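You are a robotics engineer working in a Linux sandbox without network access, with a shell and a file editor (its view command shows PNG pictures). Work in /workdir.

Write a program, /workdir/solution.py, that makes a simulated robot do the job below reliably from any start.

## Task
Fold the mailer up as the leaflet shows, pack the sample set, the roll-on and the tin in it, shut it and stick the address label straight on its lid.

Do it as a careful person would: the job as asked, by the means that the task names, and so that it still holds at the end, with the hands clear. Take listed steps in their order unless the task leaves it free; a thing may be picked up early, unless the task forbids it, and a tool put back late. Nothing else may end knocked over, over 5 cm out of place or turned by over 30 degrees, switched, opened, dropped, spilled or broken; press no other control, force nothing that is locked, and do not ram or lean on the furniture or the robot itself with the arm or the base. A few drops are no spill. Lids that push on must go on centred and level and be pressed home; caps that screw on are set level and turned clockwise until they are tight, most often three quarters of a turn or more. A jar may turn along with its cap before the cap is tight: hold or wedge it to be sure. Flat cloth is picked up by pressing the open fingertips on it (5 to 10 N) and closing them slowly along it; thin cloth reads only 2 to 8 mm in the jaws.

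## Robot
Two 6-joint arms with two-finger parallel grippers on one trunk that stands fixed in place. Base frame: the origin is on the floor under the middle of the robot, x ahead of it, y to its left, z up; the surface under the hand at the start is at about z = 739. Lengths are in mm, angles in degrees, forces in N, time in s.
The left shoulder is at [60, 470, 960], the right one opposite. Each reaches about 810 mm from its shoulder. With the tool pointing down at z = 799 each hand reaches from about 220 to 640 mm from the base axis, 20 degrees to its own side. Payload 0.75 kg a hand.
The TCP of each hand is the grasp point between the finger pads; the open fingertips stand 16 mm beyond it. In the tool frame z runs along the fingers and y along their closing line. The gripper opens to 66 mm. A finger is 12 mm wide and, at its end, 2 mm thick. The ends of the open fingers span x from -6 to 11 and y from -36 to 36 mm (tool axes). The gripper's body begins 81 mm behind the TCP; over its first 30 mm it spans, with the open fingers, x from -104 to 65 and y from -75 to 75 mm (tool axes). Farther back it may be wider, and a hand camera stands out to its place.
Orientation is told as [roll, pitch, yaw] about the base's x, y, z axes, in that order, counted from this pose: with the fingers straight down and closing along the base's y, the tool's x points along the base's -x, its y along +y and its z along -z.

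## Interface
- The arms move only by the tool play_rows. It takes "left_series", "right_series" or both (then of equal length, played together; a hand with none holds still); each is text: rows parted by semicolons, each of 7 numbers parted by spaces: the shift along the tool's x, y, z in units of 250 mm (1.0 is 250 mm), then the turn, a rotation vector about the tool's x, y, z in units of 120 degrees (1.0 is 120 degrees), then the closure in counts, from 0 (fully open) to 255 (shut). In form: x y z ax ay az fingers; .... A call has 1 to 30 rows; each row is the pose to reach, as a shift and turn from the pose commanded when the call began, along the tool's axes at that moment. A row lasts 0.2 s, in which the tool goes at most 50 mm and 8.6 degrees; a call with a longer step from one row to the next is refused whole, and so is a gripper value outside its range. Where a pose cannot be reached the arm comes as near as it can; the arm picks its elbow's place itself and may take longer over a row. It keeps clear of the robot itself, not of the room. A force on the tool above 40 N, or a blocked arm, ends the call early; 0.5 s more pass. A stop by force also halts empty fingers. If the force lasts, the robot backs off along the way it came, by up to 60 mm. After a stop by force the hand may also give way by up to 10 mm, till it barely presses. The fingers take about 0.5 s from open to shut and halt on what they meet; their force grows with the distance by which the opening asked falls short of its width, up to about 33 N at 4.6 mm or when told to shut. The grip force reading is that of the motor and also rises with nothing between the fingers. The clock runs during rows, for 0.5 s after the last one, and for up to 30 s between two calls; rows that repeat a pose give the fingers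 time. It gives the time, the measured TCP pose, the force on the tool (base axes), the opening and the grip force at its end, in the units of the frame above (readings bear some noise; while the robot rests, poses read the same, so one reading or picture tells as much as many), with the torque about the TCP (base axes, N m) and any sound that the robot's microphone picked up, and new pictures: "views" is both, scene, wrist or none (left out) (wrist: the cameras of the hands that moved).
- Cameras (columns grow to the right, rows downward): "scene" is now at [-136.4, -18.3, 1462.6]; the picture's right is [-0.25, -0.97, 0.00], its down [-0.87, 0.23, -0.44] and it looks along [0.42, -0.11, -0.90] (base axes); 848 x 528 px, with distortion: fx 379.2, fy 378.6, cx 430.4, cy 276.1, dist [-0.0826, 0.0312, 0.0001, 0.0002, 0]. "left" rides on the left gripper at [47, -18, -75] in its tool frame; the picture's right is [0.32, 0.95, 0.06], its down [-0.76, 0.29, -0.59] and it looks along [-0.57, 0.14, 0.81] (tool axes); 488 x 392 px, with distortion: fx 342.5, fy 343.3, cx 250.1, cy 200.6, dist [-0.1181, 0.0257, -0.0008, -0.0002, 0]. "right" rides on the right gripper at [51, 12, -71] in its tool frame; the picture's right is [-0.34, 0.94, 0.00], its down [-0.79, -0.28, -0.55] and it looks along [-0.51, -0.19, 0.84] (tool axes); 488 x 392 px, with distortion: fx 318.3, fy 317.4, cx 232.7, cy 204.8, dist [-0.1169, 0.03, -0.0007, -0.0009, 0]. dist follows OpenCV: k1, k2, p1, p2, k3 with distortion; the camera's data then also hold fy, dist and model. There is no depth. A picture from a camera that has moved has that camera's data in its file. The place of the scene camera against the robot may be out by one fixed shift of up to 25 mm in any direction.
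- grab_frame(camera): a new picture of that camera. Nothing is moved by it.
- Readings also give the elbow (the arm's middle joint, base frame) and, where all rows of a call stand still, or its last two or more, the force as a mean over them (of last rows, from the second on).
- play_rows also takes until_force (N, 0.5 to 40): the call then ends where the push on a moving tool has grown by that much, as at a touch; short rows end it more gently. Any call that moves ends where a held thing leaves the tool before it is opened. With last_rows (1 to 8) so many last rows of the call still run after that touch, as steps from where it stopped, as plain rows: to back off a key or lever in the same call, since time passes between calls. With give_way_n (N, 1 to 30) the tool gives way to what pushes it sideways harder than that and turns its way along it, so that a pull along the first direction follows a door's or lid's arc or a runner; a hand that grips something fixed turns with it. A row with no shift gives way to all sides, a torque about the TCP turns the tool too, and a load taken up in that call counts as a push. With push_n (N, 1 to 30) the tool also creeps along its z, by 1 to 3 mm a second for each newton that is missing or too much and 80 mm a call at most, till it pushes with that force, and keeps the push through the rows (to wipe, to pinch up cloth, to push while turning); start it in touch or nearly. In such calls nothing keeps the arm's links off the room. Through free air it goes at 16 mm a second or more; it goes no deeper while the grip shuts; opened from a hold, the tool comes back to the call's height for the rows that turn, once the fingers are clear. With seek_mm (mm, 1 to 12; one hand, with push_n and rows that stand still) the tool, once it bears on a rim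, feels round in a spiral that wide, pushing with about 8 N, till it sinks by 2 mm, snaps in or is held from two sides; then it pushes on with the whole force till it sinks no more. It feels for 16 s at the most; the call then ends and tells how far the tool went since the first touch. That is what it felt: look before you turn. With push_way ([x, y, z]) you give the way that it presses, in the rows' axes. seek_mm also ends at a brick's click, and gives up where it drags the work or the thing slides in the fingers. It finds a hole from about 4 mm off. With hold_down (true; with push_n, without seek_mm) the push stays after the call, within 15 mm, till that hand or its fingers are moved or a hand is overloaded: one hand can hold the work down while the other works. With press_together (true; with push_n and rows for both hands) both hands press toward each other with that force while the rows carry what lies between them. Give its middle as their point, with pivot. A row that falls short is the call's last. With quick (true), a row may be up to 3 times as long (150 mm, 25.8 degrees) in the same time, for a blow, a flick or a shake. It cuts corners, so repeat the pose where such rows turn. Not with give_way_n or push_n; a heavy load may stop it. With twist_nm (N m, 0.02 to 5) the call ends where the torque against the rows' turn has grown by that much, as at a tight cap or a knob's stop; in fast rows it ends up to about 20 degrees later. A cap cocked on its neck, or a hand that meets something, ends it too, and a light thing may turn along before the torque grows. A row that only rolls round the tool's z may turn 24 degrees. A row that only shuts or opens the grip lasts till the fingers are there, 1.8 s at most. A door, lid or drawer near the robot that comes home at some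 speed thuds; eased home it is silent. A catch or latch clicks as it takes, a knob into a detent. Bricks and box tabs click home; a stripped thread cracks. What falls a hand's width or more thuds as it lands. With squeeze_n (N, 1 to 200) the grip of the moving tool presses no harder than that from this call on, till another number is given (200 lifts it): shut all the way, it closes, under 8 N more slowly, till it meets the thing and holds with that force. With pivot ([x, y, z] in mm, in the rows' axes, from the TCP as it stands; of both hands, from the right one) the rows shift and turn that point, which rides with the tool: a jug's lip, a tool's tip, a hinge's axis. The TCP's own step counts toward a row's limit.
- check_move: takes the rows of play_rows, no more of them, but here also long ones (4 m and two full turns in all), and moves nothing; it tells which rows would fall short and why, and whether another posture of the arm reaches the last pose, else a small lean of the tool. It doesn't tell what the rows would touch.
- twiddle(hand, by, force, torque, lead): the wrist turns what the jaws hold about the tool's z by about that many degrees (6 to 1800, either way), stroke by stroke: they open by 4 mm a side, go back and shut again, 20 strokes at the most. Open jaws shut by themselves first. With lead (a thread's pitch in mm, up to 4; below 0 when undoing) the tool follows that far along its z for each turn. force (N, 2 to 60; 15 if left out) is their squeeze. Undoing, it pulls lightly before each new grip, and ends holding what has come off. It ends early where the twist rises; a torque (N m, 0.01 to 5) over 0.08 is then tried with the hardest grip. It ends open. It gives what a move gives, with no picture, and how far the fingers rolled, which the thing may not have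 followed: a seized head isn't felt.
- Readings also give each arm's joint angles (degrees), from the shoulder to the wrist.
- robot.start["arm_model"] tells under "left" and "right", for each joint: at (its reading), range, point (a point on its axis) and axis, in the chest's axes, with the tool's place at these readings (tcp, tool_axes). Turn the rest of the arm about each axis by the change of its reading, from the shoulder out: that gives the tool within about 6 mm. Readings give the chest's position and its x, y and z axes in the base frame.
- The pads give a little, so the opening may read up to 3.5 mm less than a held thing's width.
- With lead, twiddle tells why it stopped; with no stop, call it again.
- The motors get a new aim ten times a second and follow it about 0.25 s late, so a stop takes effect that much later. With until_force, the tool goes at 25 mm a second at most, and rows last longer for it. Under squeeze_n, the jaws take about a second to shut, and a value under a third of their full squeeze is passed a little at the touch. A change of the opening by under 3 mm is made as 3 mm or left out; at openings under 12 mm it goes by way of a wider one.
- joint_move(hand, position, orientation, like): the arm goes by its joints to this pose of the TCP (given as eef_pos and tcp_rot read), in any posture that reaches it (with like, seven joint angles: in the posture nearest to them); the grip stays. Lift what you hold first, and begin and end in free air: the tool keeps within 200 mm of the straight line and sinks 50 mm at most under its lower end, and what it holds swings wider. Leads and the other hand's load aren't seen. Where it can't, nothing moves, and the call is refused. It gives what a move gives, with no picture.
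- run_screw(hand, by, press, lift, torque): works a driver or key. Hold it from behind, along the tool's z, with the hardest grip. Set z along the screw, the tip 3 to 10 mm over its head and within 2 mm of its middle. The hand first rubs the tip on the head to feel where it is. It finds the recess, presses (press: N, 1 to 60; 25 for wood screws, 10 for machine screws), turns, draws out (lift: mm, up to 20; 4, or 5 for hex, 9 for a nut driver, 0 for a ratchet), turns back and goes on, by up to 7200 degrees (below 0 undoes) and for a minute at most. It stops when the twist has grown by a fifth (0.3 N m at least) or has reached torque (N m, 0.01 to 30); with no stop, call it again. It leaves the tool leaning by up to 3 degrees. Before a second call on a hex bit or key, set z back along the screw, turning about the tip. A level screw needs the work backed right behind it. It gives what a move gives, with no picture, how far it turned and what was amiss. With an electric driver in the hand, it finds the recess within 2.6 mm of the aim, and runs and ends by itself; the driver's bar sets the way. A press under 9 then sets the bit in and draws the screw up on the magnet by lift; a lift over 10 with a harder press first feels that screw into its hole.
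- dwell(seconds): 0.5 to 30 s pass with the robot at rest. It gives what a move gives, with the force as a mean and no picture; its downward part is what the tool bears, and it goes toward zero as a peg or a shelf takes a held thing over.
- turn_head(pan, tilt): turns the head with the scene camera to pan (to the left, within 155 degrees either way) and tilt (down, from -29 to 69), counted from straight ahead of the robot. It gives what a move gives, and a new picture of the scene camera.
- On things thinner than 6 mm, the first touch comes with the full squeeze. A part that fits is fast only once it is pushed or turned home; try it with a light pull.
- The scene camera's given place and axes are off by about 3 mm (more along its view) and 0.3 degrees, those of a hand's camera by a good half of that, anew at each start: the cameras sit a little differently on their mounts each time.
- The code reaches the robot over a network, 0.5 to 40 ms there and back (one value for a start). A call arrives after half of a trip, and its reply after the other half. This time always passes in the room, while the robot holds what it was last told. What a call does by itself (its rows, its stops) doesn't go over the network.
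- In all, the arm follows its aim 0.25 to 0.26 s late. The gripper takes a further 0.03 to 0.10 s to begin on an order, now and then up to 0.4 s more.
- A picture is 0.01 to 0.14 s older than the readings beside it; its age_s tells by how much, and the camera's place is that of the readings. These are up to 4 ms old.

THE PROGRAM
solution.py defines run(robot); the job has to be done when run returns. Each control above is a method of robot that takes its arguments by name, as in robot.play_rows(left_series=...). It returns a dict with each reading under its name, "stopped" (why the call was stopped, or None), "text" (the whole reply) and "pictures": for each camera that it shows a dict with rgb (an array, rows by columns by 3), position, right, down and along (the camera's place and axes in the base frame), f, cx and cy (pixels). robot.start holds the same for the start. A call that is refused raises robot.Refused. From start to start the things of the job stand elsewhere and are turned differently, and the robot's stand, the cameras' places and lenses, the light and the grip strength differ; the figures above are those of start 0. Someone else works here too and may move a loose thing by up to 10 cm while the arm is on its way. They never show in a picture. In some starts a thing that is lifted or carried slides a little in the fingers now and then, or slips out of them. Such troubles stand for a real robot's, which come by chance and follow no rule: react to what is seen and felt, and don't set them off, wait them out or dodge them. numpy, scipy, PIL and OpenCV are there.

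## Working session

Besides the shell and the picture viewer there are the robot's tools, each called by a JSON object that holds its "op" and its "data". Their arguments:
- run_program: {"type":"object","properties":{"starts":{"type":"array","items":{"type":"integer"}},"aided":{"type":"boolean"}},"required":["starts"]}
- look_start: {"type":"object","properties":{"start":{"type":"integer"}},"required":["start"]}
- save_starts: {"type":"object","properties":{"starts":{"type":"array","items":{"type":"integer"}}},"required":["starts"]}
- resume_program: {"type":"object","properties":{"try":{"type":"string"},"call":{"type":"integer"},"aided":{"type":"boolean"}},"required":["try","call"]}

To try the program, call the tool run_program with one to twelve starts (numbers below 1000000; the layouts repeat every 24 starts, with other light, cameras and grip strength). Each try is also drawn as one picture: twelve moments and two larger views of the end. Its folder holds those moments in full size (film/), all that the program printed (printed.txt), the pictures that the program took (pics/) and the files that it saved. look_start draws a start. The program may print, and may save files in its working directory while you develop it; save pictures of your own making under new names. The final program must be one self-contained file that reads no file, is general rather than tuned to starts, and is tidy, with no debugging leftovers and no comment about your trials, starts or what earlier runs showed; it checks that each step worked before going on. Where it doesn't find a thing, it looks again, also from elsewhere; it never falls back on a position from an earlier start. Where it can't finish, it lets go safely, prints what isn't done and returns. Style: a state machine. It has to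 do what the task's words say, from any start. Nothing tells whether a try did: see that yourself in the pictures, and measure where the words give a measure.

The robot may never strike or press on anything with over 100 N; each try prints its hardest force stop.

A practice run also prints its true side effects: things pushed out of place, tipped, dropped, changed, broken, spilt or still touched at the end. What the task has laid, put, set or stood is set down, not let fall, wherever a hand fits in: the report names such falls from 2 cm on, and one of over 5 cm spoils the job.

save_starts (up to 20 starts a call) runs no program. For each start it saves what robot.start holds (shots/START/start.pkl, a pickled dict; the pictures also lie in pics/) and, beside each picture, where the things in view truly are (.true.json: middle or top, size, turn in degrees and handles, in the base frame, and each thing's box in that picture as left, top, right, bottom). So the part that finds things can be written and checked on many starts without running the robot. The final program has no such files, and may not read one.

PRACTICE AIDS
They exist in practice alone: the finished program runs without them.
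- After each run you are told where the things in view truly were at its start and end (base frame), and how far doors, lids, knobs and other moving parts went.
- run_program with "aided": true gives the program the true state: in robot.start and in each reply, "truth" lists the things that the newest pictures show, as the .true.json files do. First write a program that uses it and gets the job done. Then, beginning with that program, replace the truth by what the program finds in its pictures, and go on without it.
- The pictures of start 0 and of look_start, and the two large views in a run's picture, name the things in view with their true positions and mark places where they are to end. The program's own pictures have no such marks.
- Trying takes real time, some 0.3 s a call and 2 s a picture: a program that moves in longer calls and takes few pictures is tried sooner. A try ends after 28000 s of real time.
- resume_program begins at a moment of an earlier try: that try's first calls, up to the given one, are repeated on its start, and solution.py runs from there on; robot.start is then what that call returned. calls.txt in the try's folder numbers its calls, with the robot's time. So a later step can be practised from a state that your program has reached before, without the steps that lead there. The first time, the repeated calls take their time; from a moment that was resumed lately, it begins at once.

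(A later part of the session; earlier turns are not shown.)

```bash
cd /workdir/dev && cat src/10_core.py src/15_pictures.py src/20_mailer.py
```

```text
import itertools
import math
import re
from collections import Counter
from dataclasses import dataclass, field, replace
from enum import Enum, IntEnum
from functools import cached_property

import cv2
import numpy as np
from scipy.ndimage import map_coordinates
from scipy.optimize import least_squares
from scipy.spatial.transform import Rotation

SIDES = {"left": 1, "right": -1}
TOOL_DOWN = np.diag([-1.0, 1.0, -1.0])
OTHER = {"left": "right", "right": "left"}
FULL_OPENING = 66.0
FINGERTIP = 16.0
ROUGH_TABLE_HEIGHT = 739.0
DECK_CORNER = (190, 600, 840)


# ---------------------------------------------------------------- geometry

def vec(*values):
    return np.array(values, float)


def unit(v):
    v = np.asarray(v, float)
    return v / np.linalg.norm(v)


def turn(axis, degrees):
    if isinstance(axis, str):
        axis = np.eye(3)["xyz".index(axis)]
    return cv2.Rodrigues(unit(axis) * math.radians(degrees))[0]


def pose(position=(0, 0, 0), axes=None):
    T = np.eye(4)
    T[:3, 3] = position
    if axes is not None:
        T[:3, :3] = axes
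    return T


def inverse(T):
    return pose(-T[:3, :3].T @ T[:3, 3], T[:3, :3].T)


def apply(T, points):
    return np.asarray(points, float) @ T[:3, :3].T + T[:3, 3]


def rotvec(R):
    return Rotation.from_matrix(R).as_rotvec(degrees=True)


def from_rotvec(v):
    return cv2.Rodrigues(np.radians(v))[0]


def nudged(T, change):
    return T @ pose(change[:3], from_rotvec(change[3:6]))


def spot(x, y, yaw=0.0):
    """A place on the table."""
    return pose((x, y, 0), turn("z", yaw))


def blend(A, B, t):
    swing = rotvec(A[:3, :3].T @ B[:3, :3])
    return pose(A[:3, 3] * (1 - t) + B[:3, 3] * t, A[:3, :3] @ from_rotvec(swing * t))


def gap(A, B):
    """Distance (mm) and angle (degrees) between two poses."""
    return np.linalg.norm(A[:3, 3] - B[:3, 3]), np.linalg.norm(rotvec(A[:3, :3].T @ B[:3, :3]))


def wrap(degrees, period=360.0):
    return (degrees + period / 2) % period - period / 2


def sin(degrees):
    return math.sin(math.radians(degrees))


def cos(degrees):
    return math.cos(math.radians(degrees))


def heading(direction):
    return math.degrees(math.atan2(direction[1], direction[0]))


def steps(first, last, step):
    return np.linspace(first, last, max(2, math.ceil(abs(last - first) / step) + 1))


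def cheapest(options):
    return min(options, key=lambda option: option[0])


def read_pose(reply, side):
    axes = Rotation.from_euler("xyz", reply[side + "_tcp_rot"], degrees=True).as_matrix()
    return pose(reply[side + "_eef_pos"], axes @ TOOL_DOWN)


class Kinematics:
    """One arm's joints, from the model that the robot gives."""

    def __init__(self, start, side):
        model = start["arm_model"][side]
        chest = pose(start["chest position"], Rotation.from_matrix(np.array(start["chest axes"]).T).as_matrix())
        self.used = [i for i, (lo, hi) in enumerate(model["range"]) if hi > lo]
        self.at = np.array(model["at"])[self.used]
        self.range = np.array(model["range"])[self.used]
        self.points = apply(chest, np.array(model["point"])[self.used])
        self.axes = np.array([unit(chest[:3, :3] @ model["axis"][i]) for i in self.used])
        self.tool = chest @ pose(model["tcp"], Rotation.from_matrix(np.array(model["tool_axes"]).T).as_matrix())

    def forward(self, q):
        """The tool's pose, and each joint's point and axis."""
        M = np.eye(4)
        points, axes = [], []
        for point, axis, angle in zip(self.points, self.axes, np.radians(q - self.at)):
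            points.append(apply(M, point))
            axes.append(M[:3, :3] @ axis)
            R = cv2.Rodrigues(axis * angle)[0]
            M = M @ pose(point - R @ point, R)
        return M @ self.tool, np.array(points), np.array(axes)

    def solve(self, T, q):
        """Joint angles near q for a tool pose, and by how much they miss it."""
        q = np.array(q, float)
        for _ in range(60):
            now, points, axes = self.forward(q)
            miss = np.r_[T[:3, 3] - now[:3, 3], 200 * cv2.Rodrigues(T[:3, :3] @ now[:3, :3].T)[0].ravel()]
            if np.linalg.norm(miss) < 0.05:
                break
            J = np.vstack([np.cross(axes, now[:3, 3] - points).T, 200 * axes.T])
            step = np.degrees(np.linalg.solve(J.T @ J + 30 * np.eye(len(q)), J.T @ miss))
            q = np.clip(q + step * min(1, 20 / np.abs(step).max()), *self.range.T)
        return q, np.linalg.norm(miss)
# ---------------------------------------------------------------- pictures

class Picture:
    """One camera picture with its lens, its place and the maps in which edges are looked for."""

    def __init__(self, data):
        self.K = np.array([[data["f"], 0, data["cx"]], [0, data.get("fy", data["f"]), data["cy"]], [0, 0, 1.0]])
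        self.dist = np.array(data.get("dist", np.zeros(5)), float)
        axes = np.column_stack([data["right"], data["down"], data["along"]])
        self.T = pose(data["position"], Rotation.from_matrix(axes).as_matrix())
        red, green, blue = cv2.split(cv2.GaussianBlur(np.float32(data["rgb"]), (0, 0), 0.7) + 8)
        red, blue = (layer / np.median((layer / green)[np.abs(np.log(red / green)) < 0.18]) for layer in (red, blue))
        level = cv2.GaussianBlur((red + green + blue) / 3, (0, 0), 3)
        self.light = (red + green + blue) / 3
        self.level = level + 10
        self.pink = red - green
        self.green = np.maximum(green - (red + blue) / 2, 0)
        self.pale = self.green + self.light / 2
        self.card = (self.pink > 0.13 * self.light) & (self.pink > 13)
        dim = (self.light < 0.52 * np.percentile(self.light, 80)) & ~self.card
        self.dark = cv2.morphologyEx(np.uint8(dim), cv2.MORPH_OPEN, np.ones((4, 4)))
        spread = cv2.morphologyEx(cv2.merge([red, green, blue]), cv2.MORPH_GRADIENT, np.ones((3, 3))).max(2)
        self.busy = spread > 0.14 * self.level
        self.blocked = cv2.dilate(self.dark, np.ones((5, 5)))

    @property
    def eye(self):
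        return self.T[:3, 3]

    def project(self, points):
        p = apply(inverse(self.T), points)
        z = np.maximum(p[..., 2], 1.0)
        x, y = p[..., 0] / z, p[..., 1] / z
        k1, k2, p1, p2, _ = self.dist
        r2 = np.minimum(x * x + y * y, 3.0)
        g = 1 + k1 * r2 + k2 * r2 * r2
        xd = x * g + 2 * p1 * x * y + p2 * (r2 + 2 * x * x)
        yd = y * g + p1 * (r2 + 2 * y * y) + 2 * p2 * x * y
        return np.stack([self.K[0, 0] * xd + self.K[0, 2], self.K[1, 1] * yd + self.K[1, 2]], -1)

    def holds(self, px, margin=1):
        h, w = self.light.shape
        return (px[..., 0] >= margin) & (px[..., 0] <= w - 1 - margin) & (px[..., 1] >= margin) & (px[..., 1] <= h - 1 - margin)

    def at(self, layer, px):
        return map_coordinates(layer, [px[..., 1], px[..., 0]], np.float32, order=1, mode="nearest")

    def response(self, cue, px, outward):
        """How well the picture shows an edge of this kind at these pixels; a clear one gives 1 or more."""
        def step(layer):
            return self.at(layer, px - outward) - self.at(layer, px + outward)

        def groove(layer):
            near_bank, near, far, far_bank = (self.at(layer, px + shift * outward) for shift in (-2.5, -0.4, 0.4, 2.5))
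            return np.minimum(near_bank, far_bank) - (near + far) / 2

        measures = {
            Cue.CARD: lambda: step(self.pink) / 0.10,
            Cue.CUT: lambda: groove(self.pink) / 0.06,
            Cue.SHADE: lambda: np.abs(step(self.light)) / 0.14,
            Cue.CREASE: lambda: groove(self.light) / 0.04,
            Cue.GREEN: lambda: step(self.green) / 0.10,
            Cue.PALE: lambda: step(self.pale) / 0.10,
            Cue.BRIGHT: lambda: step(self.light) / 0.14,
            Cue.DARK: lambda: -step(self.light) / 0.30,
        }
        return measures[cue]() / self.at(self.level, px) * self.holds(px, 3)


class Cue(IntEnum):
    """How an edge shows: card against the room, cut card against card, a change of shade, a groove, a coloured rim."""

    HIDDEN, CARD, CUT, SHADE, CREASE, GREEN, PALE, BRIGHT, DARK = range(9)


class Sighting:
    """The points of a shape's edges that one picture should show."""

    def __init__(self, shape, picture):
        self.picture = picture
        points, along, outward = shape.edges()
        offsets, cues = shape.seen_in(picture)
        px = picture.project(points + offsets)
        self.shown = (cues != Cue.HIDDEN) & picture.holds(px, 3)
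        self.offsets, self.cues, self.px = offsets[self.shown], cues[self.shown], px[self.shown]
        points = (points + offsets)[self.shown]
        normals = (picture.project(points + along[self.shown]) - self.px)[:, ::-1] * (1, -1)
        sense = np.sum((picture.project(points + outward[self.shown]) - self.px) * normals, 1, keepdims=True)
        length = np.linalg.norm(normals, axis=1, keepdims=True) + 1e-9
        self.normals = np.where(sense < 0, -normals, normals) / length
        self.widths = np.where(np.isin(self.cues, (Cue.CREASE, Cue.CUT))[:, None], np.maximum(1, 1.4 * np.abs(sense) / length), 1)

    def search(self, reach):
        """How far across each edge (pixels) the picture shows it, and how clearly."""
        shifts = np.arange(-reach, reach + 0.1, 0.25)
        responses = np.zeros((len(self.px), len(shifts)))
        for cue in set(self.cues):
            these = self.cues == cue
            normals = self.normals[these, None]
            responses[these] = self.picture.response(cue, self.px[these, None] + normals * shifts[:, None], normals * self.widths[these, None])
        best = responses.argmax(1)
        return shifts[best], np.clip(responses.max(1), 0, 1) * np.where((best == 0) | (best == len(shifts) - 1), 0.3, 1)

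    def shifts(self, shape):
        """How far across each edge (pixels) a changed shape has it."""
        return np.sum((self.picture.project(shape.edges()[0][self.shown] + self.offsets) - self.px) * self.normals, 1)


@dataclass
class Fit:
    shape: object
    values: np.ndarray
    information: np.ndarray
    support: float


def fit_edges(build, spread, pictures, reaches=(6, 4, 3, 2, 2)):
    """Finds the values, each about 0 within its spread, for which the shape that they build matches the pictures."""
    spread = np.asarray(spread, float)
    values = np.zeros(len(spread))
    for reach in reaches:
        sightings = [Sighting(build(values), picture) for picture in pictures]
        found, clear = np.hstack([sighting.search(reach) for sighting in sightings])
        varied = [build(values + 0.1 * step) for step in np.eye(len(spread))]
        slopes = np.column_stack([np.concatenate([sighting.shifts(shape) for sighting in sightings]) / 0.1 for shape in varied])
        change = np.zeros(len(spread))
        for _ in range(6):
            weights = 0.5 * clear ** 2 / (1 + ((found - slopes @ change) / (reach / 4)) ** 2)
            information = slopes.T @ (slopes * weights[:, None])
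            change = np.linalg.solve(information + np.diag(spread ** -2), slopes.T @ (weights * found) - values / spread ** 2)
        values = values + change
    return Fit(build(values), values, information, float(np.sum(clear * (np.abs(found - slopes @ change) < 1.2)) / (len(found) + 1)))


def agreement(shape, pictures):
    """Grows with each point of the shape's edges that the pictures show, and falls with each that they do not."""
    return sum(np.sum(Sighting(shape, picture).search(1.25)[1] - 0.4) for picture in pictures)
# ---------------------------------------------------------------- the mailer's shape
# The mailer's own frame has its origin on the table under the middle of the floor,
# x toward the lid, y to the left and z up. Outlines are those of the flat blank.

CARD = 3.0
THUMB_NOTCH = 13.0


@dataclass
class Panel:
    parent: str
    hinge: np.ndarray
    outward: np.ndarray
    outline: np.ndarray

    @property
    def length(self):
        return np.ptp(self.outline @ self.outward[:2])

    @property
    def width(self):
        return np.ptp(self.outline @ self.outward[1::-1])

    def point(self, along, radius):
        """The point of the blank at this place along the crease and this far from it."""
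        return np.where(self.outward[:2] == 0, along, (self.hinge + radius * self.outward)[:2])

    def swing(self, degrees):
        R = turn(np.cross(self.outward, (0, 0, 1)), degrees)
        return pose(self.hinge - R @ self.hinge, R)


def make_panels():
    def panel(parent, hinge, outward, outline, mirror=(1, 1)):
        outline = np.array(outline, float) * mirror
        if cv2.contourArea(outline.astype(np.float32), True) < 0:
            outline = outline[::-1]
        return Panel(parent, vec(*vec(*hinge) * mirror, CARD / 2), vec(*vec(*outward) * mirror, 0), outline)

    def across(half):
        return half + [(x, -y) for x, y in half[::-1]]

    def along(half):
        return half + [(-x, y) for x, y in half[::-1]]

    panels = {
        "floor": panel("", (0, 0), (1, 0), across([(-58.8, 98.3), (58.8, 98.3)])),
        "front wall": panel("floor", (-58.8, 0), (-1, 0), across([(-58.8, 95), (-129.8, 95)])),
        "back wall": panel("floor", (58.8, 0), (1, 0), across([(58.8, 95), (129.8, 95)])),
        "lid": panel("back wall", (129.8, 0), (1, 0), across([(129.8, 87), (244.3, 87)])),
        "tuck flap": panel("lid", (244.3, 0), (1, 0), across([(244.3, 82.4), (290, 82.4), (302.5, 75), (308.8, 61)])),
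    }
    ear = [(61.5, 95), (61.5, 150), (112, 150), (127, 123), (127.5, 95)]
    wing = [(242, 87), (216, 149), (181, 149), (166, 139.5), (153, 128.3), (142.7, 116.3), (134.5, 101), (131, 87)]
    for side, s in SIDES.items():
        for name, parent, start, half in (("outer wall", "floor", 98.3, [(60.3, 98.3), (60.3, 169.2)]),
                                          ("wall top", side + " outer wall", 169.2, [(56.5, 169.2), (56.5, 176)]),
                                          ("inner wall", side + " wall top", 176, [(56, 176), (54, 246)])):
            panels[f"{side} {name}"] = panel(parent, (0, start), (0, 1), along(half), (1, s))
        panels[side + " front ear"] = panel("front wall", (61.5, 95), (0, 1), ear, (-1, s))
        panels[side + " back ear"] = panel("back wall", (61.5, 95), (0, 1), ear, (1, s))
        panels[side + " lid wing"] = panel("lid", (198, 87), (0, 1), wing, (1, s))
    return panels


PANELS = make_panels()


def outline_marks(outline, spacing):
    """Points along a counter-clockwise outline, with the directions along it and out of it."""
    marks = []
    for a, b in zip(outline, np.roll(outline, -1, 0)):
        count = max(1, round(np.linalg.norm(b - a) / spacing))
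        x, y = unit(b - a)
        marks += [((*(a + (b - a) * (i + 0.5) / count), 0), (x, y, 0), (y, -x, 0)) for i in range(count)]
    return np.array(marks).transpose(1, 0, 2)


def make_marks():
    """The marks on all panels' edges: where they are, whose they are, and which crease (if any) they lie on."""
    marks, owners, creases = [], [], []
    for i, (name, panel) in enumerate(PANELS.items()):
        own = outline_marks(panel.outline, 6)
        own = own[:, (own[0, :, 0] > -129) | (np.abs(own[0, :, 1]) > THUMB_NOTCH)]
        own[0, :, 2] = CARD / 2
        crease = np.full(own.shape[1], -1)
        for k, (other, joined) in enumerate(PANELS.items()):
            if joined.parent and name in (other, joined.parent):
                crease[np.abs((own[0] - joined.hinge) @ joined.outward) < 0.1] = k
        marks.append(own)
        owners.append(np.full(len(crease), i))
        creases.append(crease)
    return np.concatenate(marks, 1), np.concatenate(owners), np.concatenate(creases)


MARKS, MARK_OWNERS, MARK_CREASES = make_marks()


@dataclass
class Mailer:
    """Where the mailer lies and how far each of its creases is folded."""

    place: np.ndarray
    folds: dict = field(default_factory=lambda: dict.fromkeys(PANELS, 0.0))

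    def folded(self, changes):
        return Mailer(self.place, {**self.folds, **changes})

    def moved(self, place):
        return Mailer(place, self.folds)

    def frame(self, name):
        """Takes points of the flat blank to where this panel now has them."""
        panel = PANELS[name]
        return self.frame(panel.parent) @ panel.swing(self.folds[name]) if panel.parent else self.place

    @cached_property
    def frames(self):
        return np.array([self.frame(name) for name in PANELS])

    def edges(self):
        frames = self.frames[MARK_OWNERS]
        points, along, outward = np.einsum("nij,knj->kni", frames[:, :3, :3], MARKS)
        return points + frames[:, :3, 3], along, outward

    def corners(self):
        return [apply(frame, np.insert(panel.outline, 2, CARD / 2, 1)) for frame, panel in zip(self.frames, PANELS.values())]

    def first_hit(self, eye, points):
        """How far beyond each point (mm) the sight line through it first meets card."""
        nearest = np.full(len(points), np.inf)
        for frame, panel in zip(self.frames, PANELS.values()):
            start, rays = apply(inverse(frame), eye), (points - eye) @ frame[:3, :3]
            share = (CARD / 2 - start[2]) / np.where(rays[:, 2] == 0, 1e-9, rays[:, 2])
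            normals = (np.roll(panel.outline, -1, 0) - panel.outline)[:, ::-1] * (1, -1)
            inside = np.all((start + share[:, None] * rays)[:, :2] @ normals.T <= np.sum(panel.outline * normals, 1), 1)
            nearest = np.where(inside & (share > 0), np.minimum(nearest, share), nearest)
        return (nearest - 1) * np.linalg.norm(points - eye, axis=1)

    def seen_in(self, picture):
        """For each mark, the offset to the face of the card that is seen, and how its edge shows."""
        points, along, outward = self.edges()
        normals = self.frames[MARK_OWNERS, :3, 2]
        sight = picture.eye - points
        pixel = np.linalg.norm(sight, axis=1) / picture.K[0, 0]
        across = np.cross(sight, along)
        across *= (np.sign(np.sum(across * outward, 1)) / np.linalg.norm(across, axis=1))[:, None]
        cut, facing = MARK_CREASES < 0, np.sum(sight * outward, 1) > 0.4 * np.linalg.norm(sight, axis=1)
        flat = np.array(list(self.folds.values()))[MARK_CREASES] < 25
        cues = np.where(cut, np.where(facing, Cue.CUT, Cue.SHADE), np.where(flat, Cue.CREASE, Cue.SHADE))
        cues[np.isinf(self.first_hit(picture.eye, points + across * (2 + 1.5 * pixel[:, None])))] = Cue.CARD
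        cues[self.first_hit(picture.eye, points - 1.5 * outward) < -4] = Cue.HIDDEN
        cues[picture.at(picture.blocked, picture.project(points)) > 0.5] = Cue.HIDDEN
        face = np.sign(np.sum(normals * np.where((~cut & (cues == Cue.CARD))[:, None], across, sight), 1))
        return normals * (CARD / 2 * face * (cues != Cue.CUT))[:, None], cues
```

```bash
cd /workdir/dev && cat src/30_motion.py src/40_finding.py src/50_eyes.py
```

```text
# ---------------------------------------------------------------- moving the arms

class Trouble(Exception):
    """A step did not work."""


class Refusal(Trouble):
    """The robot would not take a call."""


def check(condition, complaint):
    if not condition:
        raise Trouble(complaint)


Hold = Enum("Hold", "PRESS GRIP LABEL")
# Low and high corners of the gripper's rail, motor, two cameras and wrist, in the tool's axes.
HAND_BOXES = (((-22, -75, -97), (17, 75, -73)), ((-36, -50, -97), (0, 50, -85)), ((-117, -23, -135), (10, 23, -95)),
              ((38, -28, -95), (68, 28, -70)), ((-30, -30, -220), (30, 30, -135)))
HAND_BODY = np.concatenate([list(itertools.product(*map(steps, low, high, [14] * 3))) for low, high in HAND_BOXES])


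def hand_points(opening):
    """Points all over the hand, in the tool's axes."""
    return np.concatenate([HAND_BODY, [(x * (6 + 0.35 * back), y * (opening / 2 + 2 + 0.35 * back), FINGERTIP - back)
                                       for x in (-1, 0, 1) for y in (-1, 1) for back in range(0, 70, 11)]])


@dataclass
class Way:
    """A pose of the TCP, with the opening of the jaws and the force that the tool is to exert there."""

    pose: np.ndarray
    opening: float = 0.0
    push: np.ndarray = field(default_factory=lambda: np.zeros(3))

    def carried(self, T):
        return Way(T @ self.pose, self.opening, T[:3, :3] @ self.push)

    def shifted(self, shift):
        return Way(pose(shift) @ self.pose, self.opening)

    def raised(self, height):
        return self.shifted((0, 0, height))

    def withdrawn(self, distance):
        return self.shifted(-distance * self.pose[:3, 2])

    def opened(self, opening):
        return replace(self, opening=opening)

    def pushing(self, force):
        return replace(self, push=np.array(force, float))

    def toward(self, other, t):
        return Way(blend(self.pose, other.pose, t), self.opening + (other.opening - self.opening) * t,
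                   self.push + (other.push - self.push) * t)


def attitude(spin=0.0, lean=0.0, toward=0.0):
    """Tool axes: pointing down, spun about the upright, the wrist then leant toward a compass heading."""
    return turn((-sin(toward), cos(toward), 0), lean) @ turn("z", spin) @ TOOL_DOWN


def fingertip_at(point, axes, opening=0.0, finger=0):
    """The way that puts the end of one finger's pad (-1, +1), or the middle between them (0), on a point."""
    return Way(pose(point, axes) @ pose((0, -finger * opening / 2, -FINGERTIP)), opening)


class Arm:
    """One arm. Aims are true poses over the table; commands lead them by the sag and friction of the joints."""

    SAG = vec(0, 0.28, 0.1, 0, 0, 0)
    SAG_PER_LEVER = vec(0, 3.15, 2.45, 3.0, 1.6, 0)
    FRICTION = vec(0.32, 0.02, 0.36, 0.3, 0.2, 0.35)
    FRICTION_PER_LEVER = vec(0, 1.8, 0.75, 0, 0, 0)
    GIVE = vec(0.8, 0.2, 0.28, 0.7, 1.0, 5.0)

    def __init__(self, start, side):
        self.side = side
        self.joints = Kinematics(start, side)
        self.footing = pose((0, 0, -ROUGH_TABLE_HEIGHT))
        self.offsets = np.zeros(6)
        self.shoulder = self.joints.points[0, :2]
        self.hold = None
        self.read(start)
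        self.camera = inverse(self.reading) @ Picture(start["pictures"][side]).T
        self.command = self.reading
        self.aim = Way(self.pose, self.opening)

    def read(self, reply):
        self.reading = read_pose(reply, self.side)
        self.q = self.joints.solve(self.reading, np.array(reply[self.side + "_joint angles"])[self.joints.used])[0]
        self.force = np.array(reply[self.side + "_force"])
        self.opening = reply[self.side + "_opening"]

    def pose_at(self, q):
        return self.footing @ self.joints.forward(q + self.offsets)[0]

    @property
    def pose(self):
        return self.pose_at(self.q)

    @property
    def holding(self):
        """The command that keeps the arm where it is, as after a stop."""
        return self.joints.forward(self.q + self.lead(self.q, np.zeros(3))[0])[0]

    @property
    def lag(self):
        return self.pose[:3, 3] - self.aim.pose[:3, 3]

    def angles_for(self, T, near):
        q, miss = self.joints.solve(inverse(self.footing) @ T, near + self.offsets)
        return q - self.offsets, miss

    def lead(self, q, push):
        """How far the command has to lead each joint to stand at q, and how much more to move it."""
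        tool, points, axes = self.joints.forward(q)
        speeds = np.cross(axes, tool[:3, 3] - points) / 1000
        wrist = np.cross(axes, points[4] - points)[:, 2] / 1000 * (np.arange(6) < 3)
        lever = (wrist + speeds[:, 2]) / 2
        return (self.SAG + self.SAG_PER_LEVER * lever + self.GIVE * (speeds @ push),
                self.FRICTION + self.FRICTION_PER_LEVER * np.abs(lever))

    def commands(self, ways):
        q = self.q
        lead, friction = self.lead(q, self.aim.push)
        sense = np.clip((self.joints.solve(self.command, q)[0] - lead - q) / friction, -1, 1)
        before = self.angles_for(self.aim.pose, q)[0] + lead
        commands = []
        for way in ways:
            q, miss = self.angles_for(way.pose, q)
            if miss > 2:
                raise Trouble(f"the {self.side} arm does not reach {way.pose[:3, 3].round()}")
            lead, friction = self.lead(q, way.push)
            sense = np.clip(sense + (q + lead - before) / 0.12, -1, 1)
            before = q + lead
            low, high = self.joints.range.T
            commands.append(self.joints.forward(np.clip(before + friction * sense, low + 1, high - 1))[0])
        return commands

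    def room(self, q, ways):
        """How far (degrees, up to 20) the joints stay from their limits when they follow these ways from q."""
        room, (low, high) = 20.0, self.joints.range.T
        for way in in_rows({self.side: ways}, {self.side: ways[0]}, 400, 20)[self.side]:
            previous, (q, miss) = q, self.angles_for(way.pose, q)
            room = min(room, (q - low).min() - miss, (high - q).min() - miss, 80 - np.abs(q - previous).max(), 20 - 20 * miss)
            if room < 0:
                break
        return room

    def postures(self, ways):
        """Joint angles at the first of these ways from which all of them can be followed, each with its room."""
        for wrist in ((0, 50, 0), (0, 50, 120), (0, 50, -120), (0, -40, 0), (0, -40, 120), (0, -40, -120)):
            q = self.angles_for(ways[0].pose, vec(45, 35, 85, *wrist))[0]
            room = self.room(q, ways)
            if room > 1:
                yield q, room

    def can_follow(self, ways):
        return any(room > 2.5 for _, room in self.postures(ways))

    def posture_for(self, ways):
        postures = list(self.postures(ways))
        check(postures, f"the {self.side} arm has no posture for {ways[-1].pose[:3, 3].round()}")
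        return max(postures, key=lambda posture: posture[1] - np.abs(posture[0] - self.q).max() / 40)[0]


def in_rows(paths, starts, speed, swing=6.5):
    """Cuts the paths of one or both hands, way by way in step, into rows of 0.2 s."""
    rows = {side: [] for side in paths}
    last = dict(starts)
    for i in range(max(map(len, paths.values()))):
        goal = {side: path[min(i, len(path) - 1)] for side, path in paths.items()}
        count = 1
        for side in paths:
            distance, angle = gap(last[side].pose, goal[side].pose)
            count = max(count, math.ceil(distance / (0.2 * speed) - 0.01), math.ceil(angle / swing - 0.01))
        for side in paths:
            rows[side] += [last[side].toward(goal[side], (k + 1) / count) for k in range(count)]
        last = goal
    return rows


class Rig:
    """Both arms, and the calls that move them."""

    def __init__(self, robot):
        self.robot = robot
        self.arms = {side: Arm(robot.start, side) for side in SIDES}
        self.reply = robot.start
        self.clicks = 0

    def call(self, control, **arguments):
        try:
            self.reply = getattr(self.robot, control)(**arguments)
        except self.robot.Refused as refusal:
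            raise Refusal(f"{control} was refused: {refusal}") from None
        self.clicks += str(self.reply.get("heard")).count("click")
        for side, arm in self.arms.items():
            if side + "_eef_pos" in self.reply:
                arm.read(self.reply)
        return self.reply

    def wait(self, seconds):
        self.call("dwell", seconds=seconds)

    def move(self, side, *ways, speed=160, **options):
        self.move_both({side: ways}, speed, **options)

    def move_both(self, paths, speed=160, **options):
        aims = in_rows(paths, {side: self.arms[side].aim for side in paths}, speed)
        rows = {side: [Way(T, way.opening) for T, way in zip(self.arms[side].commands(ways), ways)] for side, ways in aims.items()}
        while all(rows.values()):
            rows = in_rows(rows, {side: Way(self.arms[side].command, self.arms[side].aim.opening) for side in paths}, 240, 8.4)
            done = self.play({side: ways[:30] for side, ways in rows.items()}, options)
            rows = {side: ways[done:] for side, ways in rows.items()}
        for side, ways in aims.items():
            self.arms[side].aim = ways[-1]

    def play(self, rows, options):
        """Plays rows of commands and tells how many were played; card sliding out of the jaws only interrupts them."""
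        series = {}
        for side, ways in rows.items():
            lines = []
            for way in ways:
                step = inverse(self.arms[side].command) @ way.pose
                numbers = np.r_[step[:3, 3] / 250, rotvec(step[:3, :3]) / 120]
                closure = round(255 * (1 - np.clip(way.opening / FULL_OPENING, 0, 1)))
                lines.append(" ".join(f"{number:.6f}" for number in numbers) + f" {closure}")
            series[side + "_series"] = ";".join(lines)
        reply = self.call("play_rows", **series, **options)
        stopped = reply["stopped"] or next((key for key in reply if "out of reach" in key), None)
        row = re.search(r"stopped in row (\d+)", stopped or "")
        done = min(int(row[1]), len(lines)) if row else len(lines)
        for side, ways in rows.items():
            arm = self.arms[side]
            arm.command = arm.holding if stopped else ways[-1].pose
            arm.aim = Way(arm.pose, ways[done - 1].opening)
        if stopped and "left the tool" not in stopped:
            raise Trouble(f"the move was stopped: {stopped}")
        return done

    def swing(self, side, ways):
        """Goes through free air to the first of these ways, in a posture that suits all of them."""
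        arm = self.arms[side]
        start, goal = arm.q, arm.posture_for(ways)
        try:
            self.move_joints(side, goal)
        except Refusal:
            for share in (0.3, 0.7, 1.0):
                self.move_joints(side, start + share * (goal - start))
        arm.aim = Way(ways[0].pose, arm.aim.opening)

    def move_joints(self, side, q):
        arm = self.arms[side]
        q = np.clip(q + arm.lead(q, np.zeros(3))[0], *(arm.joints.range + (1, -1)).T)
        command = arm.joints.forward(q)[0]
        like = np.zeros(7)
        like[arm.joints.used] = q
        orientation = Rotation.from_matrix(command[:3, :3] @ TOOL_DOWN).as_euler("xyz", degrees=True)
        reply = self.call("joint_move", hand=side, position=command[:3, 3].tolist(), orientation=orientation.tolist(),
                          like=like.tolist())
        arm.command = arm.holding if reply["stopped"] else command
        arm.aim = Way(arm.pose, arm.aim.opening)
        if reply["stopped"]:
            raise Trouble(f"the move was stopped: {reply['stopped']}")
# ---------------------------------------------------------------- finding things in pictures

class Grid:
    """Points over a part of the table. Rows follow x and columns y."""

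    def __init__(self, low, high, step):
        self.low, self.step = vec(*low), step
        self.xy = np.stack(np.meshgrid(*(np.arange(a, b, step) for a, b in zip(low, high)), indexing="ij"), -1)

    def points(self, z=0.0):
        return np.insert(self.xy.astype(float), 2, z, -1)

    def cover(self, polygons):
        mask = np.zeros(self.xy.shape[:2], np.uint8)
        for corners in polygons:
            cells = ((np.asarray(corners)[:, :2] - self.low) / self.step)[:, ::-1]
            cv2.fillConvexPoly(mask, cv2.convexHull(np.clip(cells, -9999, 9999).round().astype(np.int32)), 1)
        return mask


def rectangle(length, width):
    return np.array([(1, 1), (-1, 1), (-1, -1), (1, -1)]) * (length / 2, width / 2)


@dataclass
class Solid:
    """A flat-topped thing: a box, a round tin, or the label on its feeder."""

    size: np.ndarray
    height: float
    rim: Cue
    foot: Cue = Cue.HIDDEN
    round: bool = False
    place: np.ndarray = field(default_factory=lambda: np.eye(4))

    @property
    def outline(self):
        if self.round:
            return self.size[0] / 2 * np.array([(cos(angle), sin(angle)) for angle in range(0, 360, 10)])
        return rectangle(*self.size)

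    def corners(self, z=0.0):
        return apply(self.place, np.insert(self.outline, 2, z, 1))

    def edges(self):
        """Marks along the top's outline, then along the foot's."""
        first = self.corners()
        second = np.roll(first, -1, 0)
        count = 36 // len(first)
        foot = np.concatenate([first + (second - first) * (i + 1) / (count + 1) for i in range(count)])
        along = np.tile((second - first) / np.linalg.norm(second - first, axis=1, keepdims=True), (2 * count, 1))
        return np.concatenate([foot + (0, 0, self.height), foot]), along, np.cross(along, (0, 0, 1))

    def seen_in(self, picture):
        points, _, outward = self.edges()
        near = np.sum((picture.eye - points) * outward, 1) > 0.1 * np.linalg.norm(picture.eye - points, axis=1)
        top = np.arange(len(points)) < len(points) / 2
        return np.zeros_like(points), np.where(top, np.where(near, Cue.BRIGHT, self.rim), np.where(near, self.foot, Cue.HIDDEN))

    def varied(self, change):
        return replace(self, place=self.place @ spot(*change[:3]), size=self.size + change[3:5], height=self.height + change[5])


GOODS = {
    "sample set": Solid(vec(85, 52), 16, Cue.SHADE, Cue.DARK),
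    "roll-on": Solid(vec(91, 30), 16, Cue.PALE, Cue.GREEN),
    "tin": Solid(vec(49, 49), 16, Cue.BRIGHT, round=True),
}
LABEL = Solid(vec(80, 56), 75.5, Cue.BRIGHT)


def solid_candidates(solid, picture, grid, count):
    """The places on the grid at which the picture shows most of the solid's outline."""
    toward_eye = picture.eye[:2] - grid.xy
    levels = [(grid.points(z), cue) for z, cue in ((solid.height, solid.rim), (0, solid.foot)) if cue]
    levels = [(picture.project(points), [picture.project(points + step) for step in grid.step * np.eye(3)[:2]], cue) for points, cue in levels]
    margin = math.ceil(np.linalg.norm(solid.size) / 2 / grid.step)
    shown = []
    for angle in range(0, 360, 15):
        responses = [picture.response(cue, px, (by_x - px) * cos(angle) + (by_y - px) * sin(angle)) for px, (by_x, by_y), cue in levels]
        response = np.where(toward_eye @ (cos(angle), sin(angle)) > 0, responses[-1], responses[0])
        shown.append(np.pad(np.clip(response, -0.5, 1), margin))
    rows, columns = grid.xy.shape[:2]
    yaws = [0] if solid.round else range(-90, 90, 5)
    scores = np.zeros((len(yaws), rows, columns), np.float32)
    for score, yaw in zip(scores, yaws):
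        points, _, outward = replace(solid, place=spot(0, 0, yaw)).edges()
        for (i, j), direction in zip((points[points[:, 2] == 0, :2] / grid.step).round().astype(int) + margin, outward):
            score += shown[round(heading(direction) / 15) % len(shown)][i:i + rows, j:j + columns]
    best, candidates = scores.max(0), []
    for _ in range(count):
        cell = np.unravel_index(best.argmax(), best.shape)
        candidates.append(replace(solid, place=spot(*grid.xy[cell], yaws[scores[(slice(None), *cell)].argmax()])))
        best[np.linalg.norm(grid.xy - grid.xy[cell], axis=-1) < 15] = 0
    return candidates


def fit_solid(solid, picture):
    """Fits a solid to the picture. Its support also tells how plain the surface is on which it is seen."""
    pixel = np.linalg.norm(solid.place[:3, 3] - picture.eye) / picture.K[0, 0]
    reaches = [max(2, round(millimetres / pixel)) for millimetres in (5, 4, 2.5, 2)]
    fit = fit_edges(solid.varied, [5, 5, 5, *(0.03 * solid.size), 0.5], [picture], reaches)
    points, _, outward = fit.shape.edges()
    outermost = (np.sum((picture.eye - points) * outward, 1) > 0) == (np.arange(len(points)) >= len(points) / 2)
    around = picture.project(points + outward * (4 + 2 * pixel))[outermost]
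    return replace(fit, support=fit.support * (1 - 0.5 * np.mean(picture.at(picture.busy, around))))


def match_outline(mailer, picture, yaws, reach):
    """Shifts and turns the mailer over the table till it best covers the card in the picture."""
    span, step = 440, 4
    middle = apply(mailer.place, (110, 0, 0))[:2]
    points = Grid(middle - span - reach, middle + span + reach - 1, step).points()
    px = picture.project(points)
    near = (picture.eye[2] / np.linalg.norm(points - picture.eye, axis=-1)) ** 2 * ((points - picture.eye) @ picture.T[:3, 2] > 20)
    votes = np.float32((2 * picture.at(picture.card, px) - 1) * (1 - picture.at(picture.dark, px)) * picture.holds(px) * near)
    matches = []
    for yaw in yaws:
        turned = mailer.moved(mailer.place @ spot(0, 0, yaw))
        shadows = [picture.eye + (corners - picture.eye) * picture.eye[2] / np.maximum(picture.eye[2] - corners[:, 2:], 1)
                   for corners in turned.corners()]
        cover = np.float32(Grid(middle - span, middle + span - 1, step).cover(shadows))
        _, score, _, cell = cv2.minMaxLoc(cv2.matchTemplate(votes, cover, cv2.TM_CCORR))
        matches.append((score, turned.moved(spot(*(vec(*cell)[::-1] * step - reach)) @ turned.place)))
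    return max(matches, key=lambda match: match[0])[1]


def find_line(picture, middle, direction, length, offsets):
    """The clearest straight edge on the table near this direction, as a frame whose x runs along it, and its clarity."""
    lines = []
    for yaw in np.arange(direction - 10, direction + 10, 0.25):
        frame = spot(*middle, yaw)
        points = apply(frame, Grid((-length / 2, offsets[0]), (length / 2, offsets[1]), 2).points())
        px = picture.project(points)
        response = picture.response(Cue.BRIGHT, px, picture.project(points + 3 * frame[:3, 1]) - px)
        response = np.clip(response, -0.3, 0.3) * (picture.at(picture.blocked | picture.card, px) == 0)
        clarity = np.mean([np.abs(part.mean(0)) for part in np.array_split(response, 8)], 0)
        lines.append((frame @ spot(0, offsets[0] + 2 * clarity.argmax()), clarity.max()))
    return max(lines, key=lambda line: line[1])


def fit_mailer(mailer, pictures, loose=(), reaches=(6, 4, 3, 2, 2)):
    """Fits the mailer's place and folds to the pictures; the loose folds are the least well known."""
    def build(change):
        folds = {name: mailer.folds[name] + more for name, more in zip(PANELS, change[3:])}
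        return Mailer(mailer.place @ spot(*change[:3]), folds)

    return fit_edges(build, [8, 8, 4] + [6 if name in loose else 2 for name in PANELS], pictures, reaches)


def sweep_fold(mailer, pictures, name):
    """The mailer with this fold at the angle that the pictures bear out best."""
    now = mailer.folds[name]
    tried = [mailer.folded({name: angle}) for angle in (now, *np.arange(-24 if "ear" in name else 0, 135, 3))]
    return max(tried, key=lambda shape: agreement(shape, pictures) - 0.06 * abs(shape.folds[name] - now))


def fit_camera(picture, blank, spread, reaches):
    """Puts the picture's camera where the blank shows it to be. A seventh value of the spread lets the blank turn."""
    given = picture.T
    fit = fit_edges(lambda change: blank.moved(given @ inverse(nudged(given, change)) @ blank.place @ spot(0, 0, sum(change[6:]))),
                    spread, [picture], reaches)
    picture.T = nudged(given, fit.values)
    return fit


def calibrate(arm, sights):
    """Sets the arm's joint offsets, footing and camera mount from where its camera was seen to be. Gives the misfit."""
    offsets, footing, camera, middle = arm.offsets, arm.footing, arm.camera, spot(350, 0)
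    spread = np.r_[[2.0] * 6, 15, 15, 15, 0.15, 0.15, 0.3, 1.5, 1.5, 2, 0.2, 0.2, 0.2]
    floor = np.diag([0.3, 0.3, 0.3, 0.1, 0.1, 0.1]) ** 2
    weights = [np.linalg.cholesky(np.linalg.inv(2 * np.linalg.inv(information + 1e-4 * np.eye(6)) + floor)).T for _, _, information in sights]

    def misfits(change):
        arm.offsets = offsets + change[:6]
        arm.footing = nudged(middle, change[6:]) @ inverse(middle) @ footing
        arm.camera = nudged(camera, change[12:])
        errors = [inverse(seen) @ arm.pose_at(q) @ arm.camera for q, seen, _ in sights]
        return np.concatenate([W @ np.r_[error[:3, 3], rotvec(error[:3, :3])] for W, error in zip(weights, errors)] + [change / spread])

    remaining = misfits(least_squares(misfits, np.zeros(len(spread)), loss="soft_l1", f_scale=2, x_scale=spread).x)
    arm.aim = Way(arm.pose, arm.aim.opening)
    return np.median(np.abs(remaining))


def track_mailer(mailer, pictures, loose):
    """The mailer as the pictures (the last of them the scene's) now show it."""
    for name in loose:
        mailer = sweep_fold(mailer, pictures, name)
    return fit_mailer(mailer, pictures, loose).shape
# ---------------------------------------------------------------- keeping track of things

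GOODS_AREA = Grid((190, -300), (660, 440), 2.5)
LABEL_AREA = Grid((250, -650), (700, -150), 2.5)
HEAD_POSES = ((0, 55), (-12, 60), (12, 50))
LOOKOUTS = ((330, 440), (430, 300), (360, 130))
# The left hand's spin, lean and heading of lean, the point of the blank that its camera looks at, and the distance.
CALIBRATION_VIEWS = (
    (0, 28, 90, 60, 130, 300), (0, 0, 0, 120, 110, 230), (0, 52, 90, 90, 90, 270), (-45, 45, 70, 150, 100, 240),
    (-90, 50, 90, 60, 110, 240), (-90, 20, 60, 120, 110, 200), (-90, 0, 0, 60, 150, 200), (90, 25, 90, 60, 60, 260),
    (180, 25, 90, 20, 160, 220), (180, 50, 90, 40, 100, 260), (180, 25, 180, 120, 110, 240))


def aloft(side, axes, x=340, y=300):
    return Way(pose((x, SIDES[side] * y, 240), axes), FULL_OPENING)


class Eyes:
    """What the cameras have shown of the mailer, the goods, the label and the table."""

    def __init__(self, rig):
        self.rig = rig
        self.scene = pose((0, 0, -ROUGH_TABLE_HEIGHT))
        self.mailer = Mailer(spot(320, 0))
        self.goods, self.packed = {}, {}
        self.label = self.table_edge = self.leaflet = None

    def picture(self, camera):
        arm = self.rig.arms.get(camera)
        if arm:
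            self.rig.wait(0.5)
        picture = Picture(self.rig.call("grab_frame", camera=camera)["pictures"][camera])
        picture.T = arm.pose @ arm.camera if arm else self.scene @ picture.T
        return picture

    def clear_view(self, side):
        self.rig.swing(side, [aloft(side, attitude(), 330, 440)])

    def find_blank(self):
        """Finds the flat mailer, and by it where the scene camera is over the table."""
        for pan, tilt in HEAD_POSES:
            self.rig.call("turn_head", pan=pan, tilt=tilt)
            picture = self.picture("scene")
            given = picture.T
            blank = match_outline(Mailer(spot(320, 0)), picture, range(-60, 61, 4), 320)
            fit = fit_camera(picture, blank, [20, 20, 20, 0.25, 0.25, 0.25, 4], (8, 6, 4, 3, 2, 2))
            if fit.support > 0.5:
                self.scene = picture.T @ inverse(given) @ self.scene
                self.mailer = blank.moved(blank.place @ spot(0, 0, fit.values[6]))
                return
        raise Trouble("the flat mailer is not seen")

    def sight_blank(self, side):
        """Looks at the blank from many postures of an arm. Gives the joint angles and camera poses."""
        arm, s, sights = self.rig.arms[side], SIDES[side], []
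        for spin, lean, toward, u, v, distance in CALIBRATION_VIEWS:
            axes = attitude(s * spin, lean, s * toward)
            position = apply(self.mailer.place, (u, s * v, 0)) - axes @ (distance * vec(-sin(21), 0, cos(21)) + arm.camera[:3, 3])
            way = Way(pose(np.maximum(position, (290, -999, 116)), axes), FULL_OPENING)
            try:
                if arm.room(arm.q, [arm.aim, way]) < 5:
                    self.rig.move(side, aloft(side, arm.aim.pose[:3, :3]))
                    self.rig.swing(side, [aloft(side, axes), way])
                self.rig.move(side, way)
            except Trouble:
                continue
            picture = self.picture(side)
            picture.T = self.mailer.place @ inverse(match_outline(self.mailer, picture, range(-8, 9, 4), 48).place) @ picture.T
            for reaches in ((20, 14, 10, 6), (5, 4, 3)):
                fit = fit_camera(picture, self.mailer, [20, 20, 20, 4, 4, 4], reaches)
            if fit.support > 0.45:
                sights.append((arm.q, picture.T, fit.information))
        self.rig.move(side, aloft(side, arm.aim.pose[:3, :3]))
        self.clear_view(side)
        return sights

    def calibrate_arms(self):
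        """Measures both arms against the blank, then lays the table's frame as near to the base frame as they allow."""
        arms = self.rig.arms.values()
        for arm in arms:
            sights = self.sight_blank(arm.side)
            check(len(sights) >= 6 and calibrate(arm, sights) < 0.8, f"the {arm.side} camera's views of the blank do not agree")
        shift = spot(*-np.mean([apply(arm.footing, (350, 0, ROUGH_TABLE_HEIGHT))[:2] - (350, 0) for arm in arms], 0))
        self.scene, self.mailer = shift @ self.scene, self.mailer.moved(shift @ self.mailer.place)
        for arm in arms:
            arm.footing, arm.aim = shift @ arm.footing, arm.aim.carried(shift)
        measured = self.mailer.place
        check(gap(self.observe().place, measured)[0] < 3, "the blank has moved while the arms were measured against it")

    def search(self, solid, picture, grid, count=4):
        """The best fit of a solid within a part of the table, if it is good enough."""
        fits = [fit_solid(candidate, picture) for candidate in solid_candidates(solid, picture, grid, count)]
        best = max(fits, key=lambda fit: fit.support)
        return best.shape if best.support > 0.52 else None

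    def seek(self, name, solid, grid, side):
        """Finds a solid with the scene camera. Failing that, a free hand goes from place to place and both cameras look."""
        def pictures():
            yield self.picture("scene")
            for lookout in LOOKOUTS:
                self.rig.swing(side, [aloft(side, attitude(), *lookout)])
                yield from map(self.picture, ("scene", side))

        found = next(filter(None, (self.search(solid, picture, grid) for picture in pictures())), None)
        check(found, f"the {name} is not seen")
        return found

    def survey_table(self):
        self.goods = {name: self.seek(name, solid, GOODS_AREA, "left") for name, solid in GOODS.items()}
        self.label = self.seek("label", LABEL, LABEL_AREA, "right")
        picture = self.picture("scene")
        x, y, _ = np.concatenate([*self.mailer.corners(), *(solid.corners() for solid in self.goods.values())]).max(0)
        edge, clarity = find_line(picture, (450, 0), 0, 400, (y - 20, 500))
        self.table_edge = edge if clarity > 0.19 else spot(450, y + 10)
        foot, clarity = find_line(picture, (0, -40), -90, 300, (x - 20, 740))
        self.leaflet = foot if clarity > 0.19 else spot(x + 15, 0, -90)

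    def expect(self, folds):
        self.mailer = self.mailer.folded(folds)

    def observe(self, side=None, *loose):
        """Looks at the mailer with the scene camera and one hand's. The loose folds may be at any angle."""
        pictures = [self.picture(camera) for camera in (side, "scene") if camera]
        self.mailer = track_mailer(self.mailer, pictures, loose)
        return self.mailer

    def obstacles(self):
        """Boxes (frame, low and high corner) round the robot's deck, the leaflet, the mailer's panels and the goods."""
        boxes = {"deck": (self.rig.arms["left"].footing, (0, -600, 0), DECK_CORNER),
                 "leaflet": (self.leaflet @ pose(axes=turn("x", -20)), (-600, 0, -50), (600, 200, 400))}
        for frame, (name, panel) in zip(self.mailer.frames, PANELS.items()):
            boxes[name] = (frame, (*panel.outline.min(0), 0), (*panel.outline.max(0), CARD))
        for name, solid in self.goods.items():
            boxes[name] = (solid.place, (*-solid.size / 2, 0), (*solid.size / 2, solid.height))
        return boxes
```

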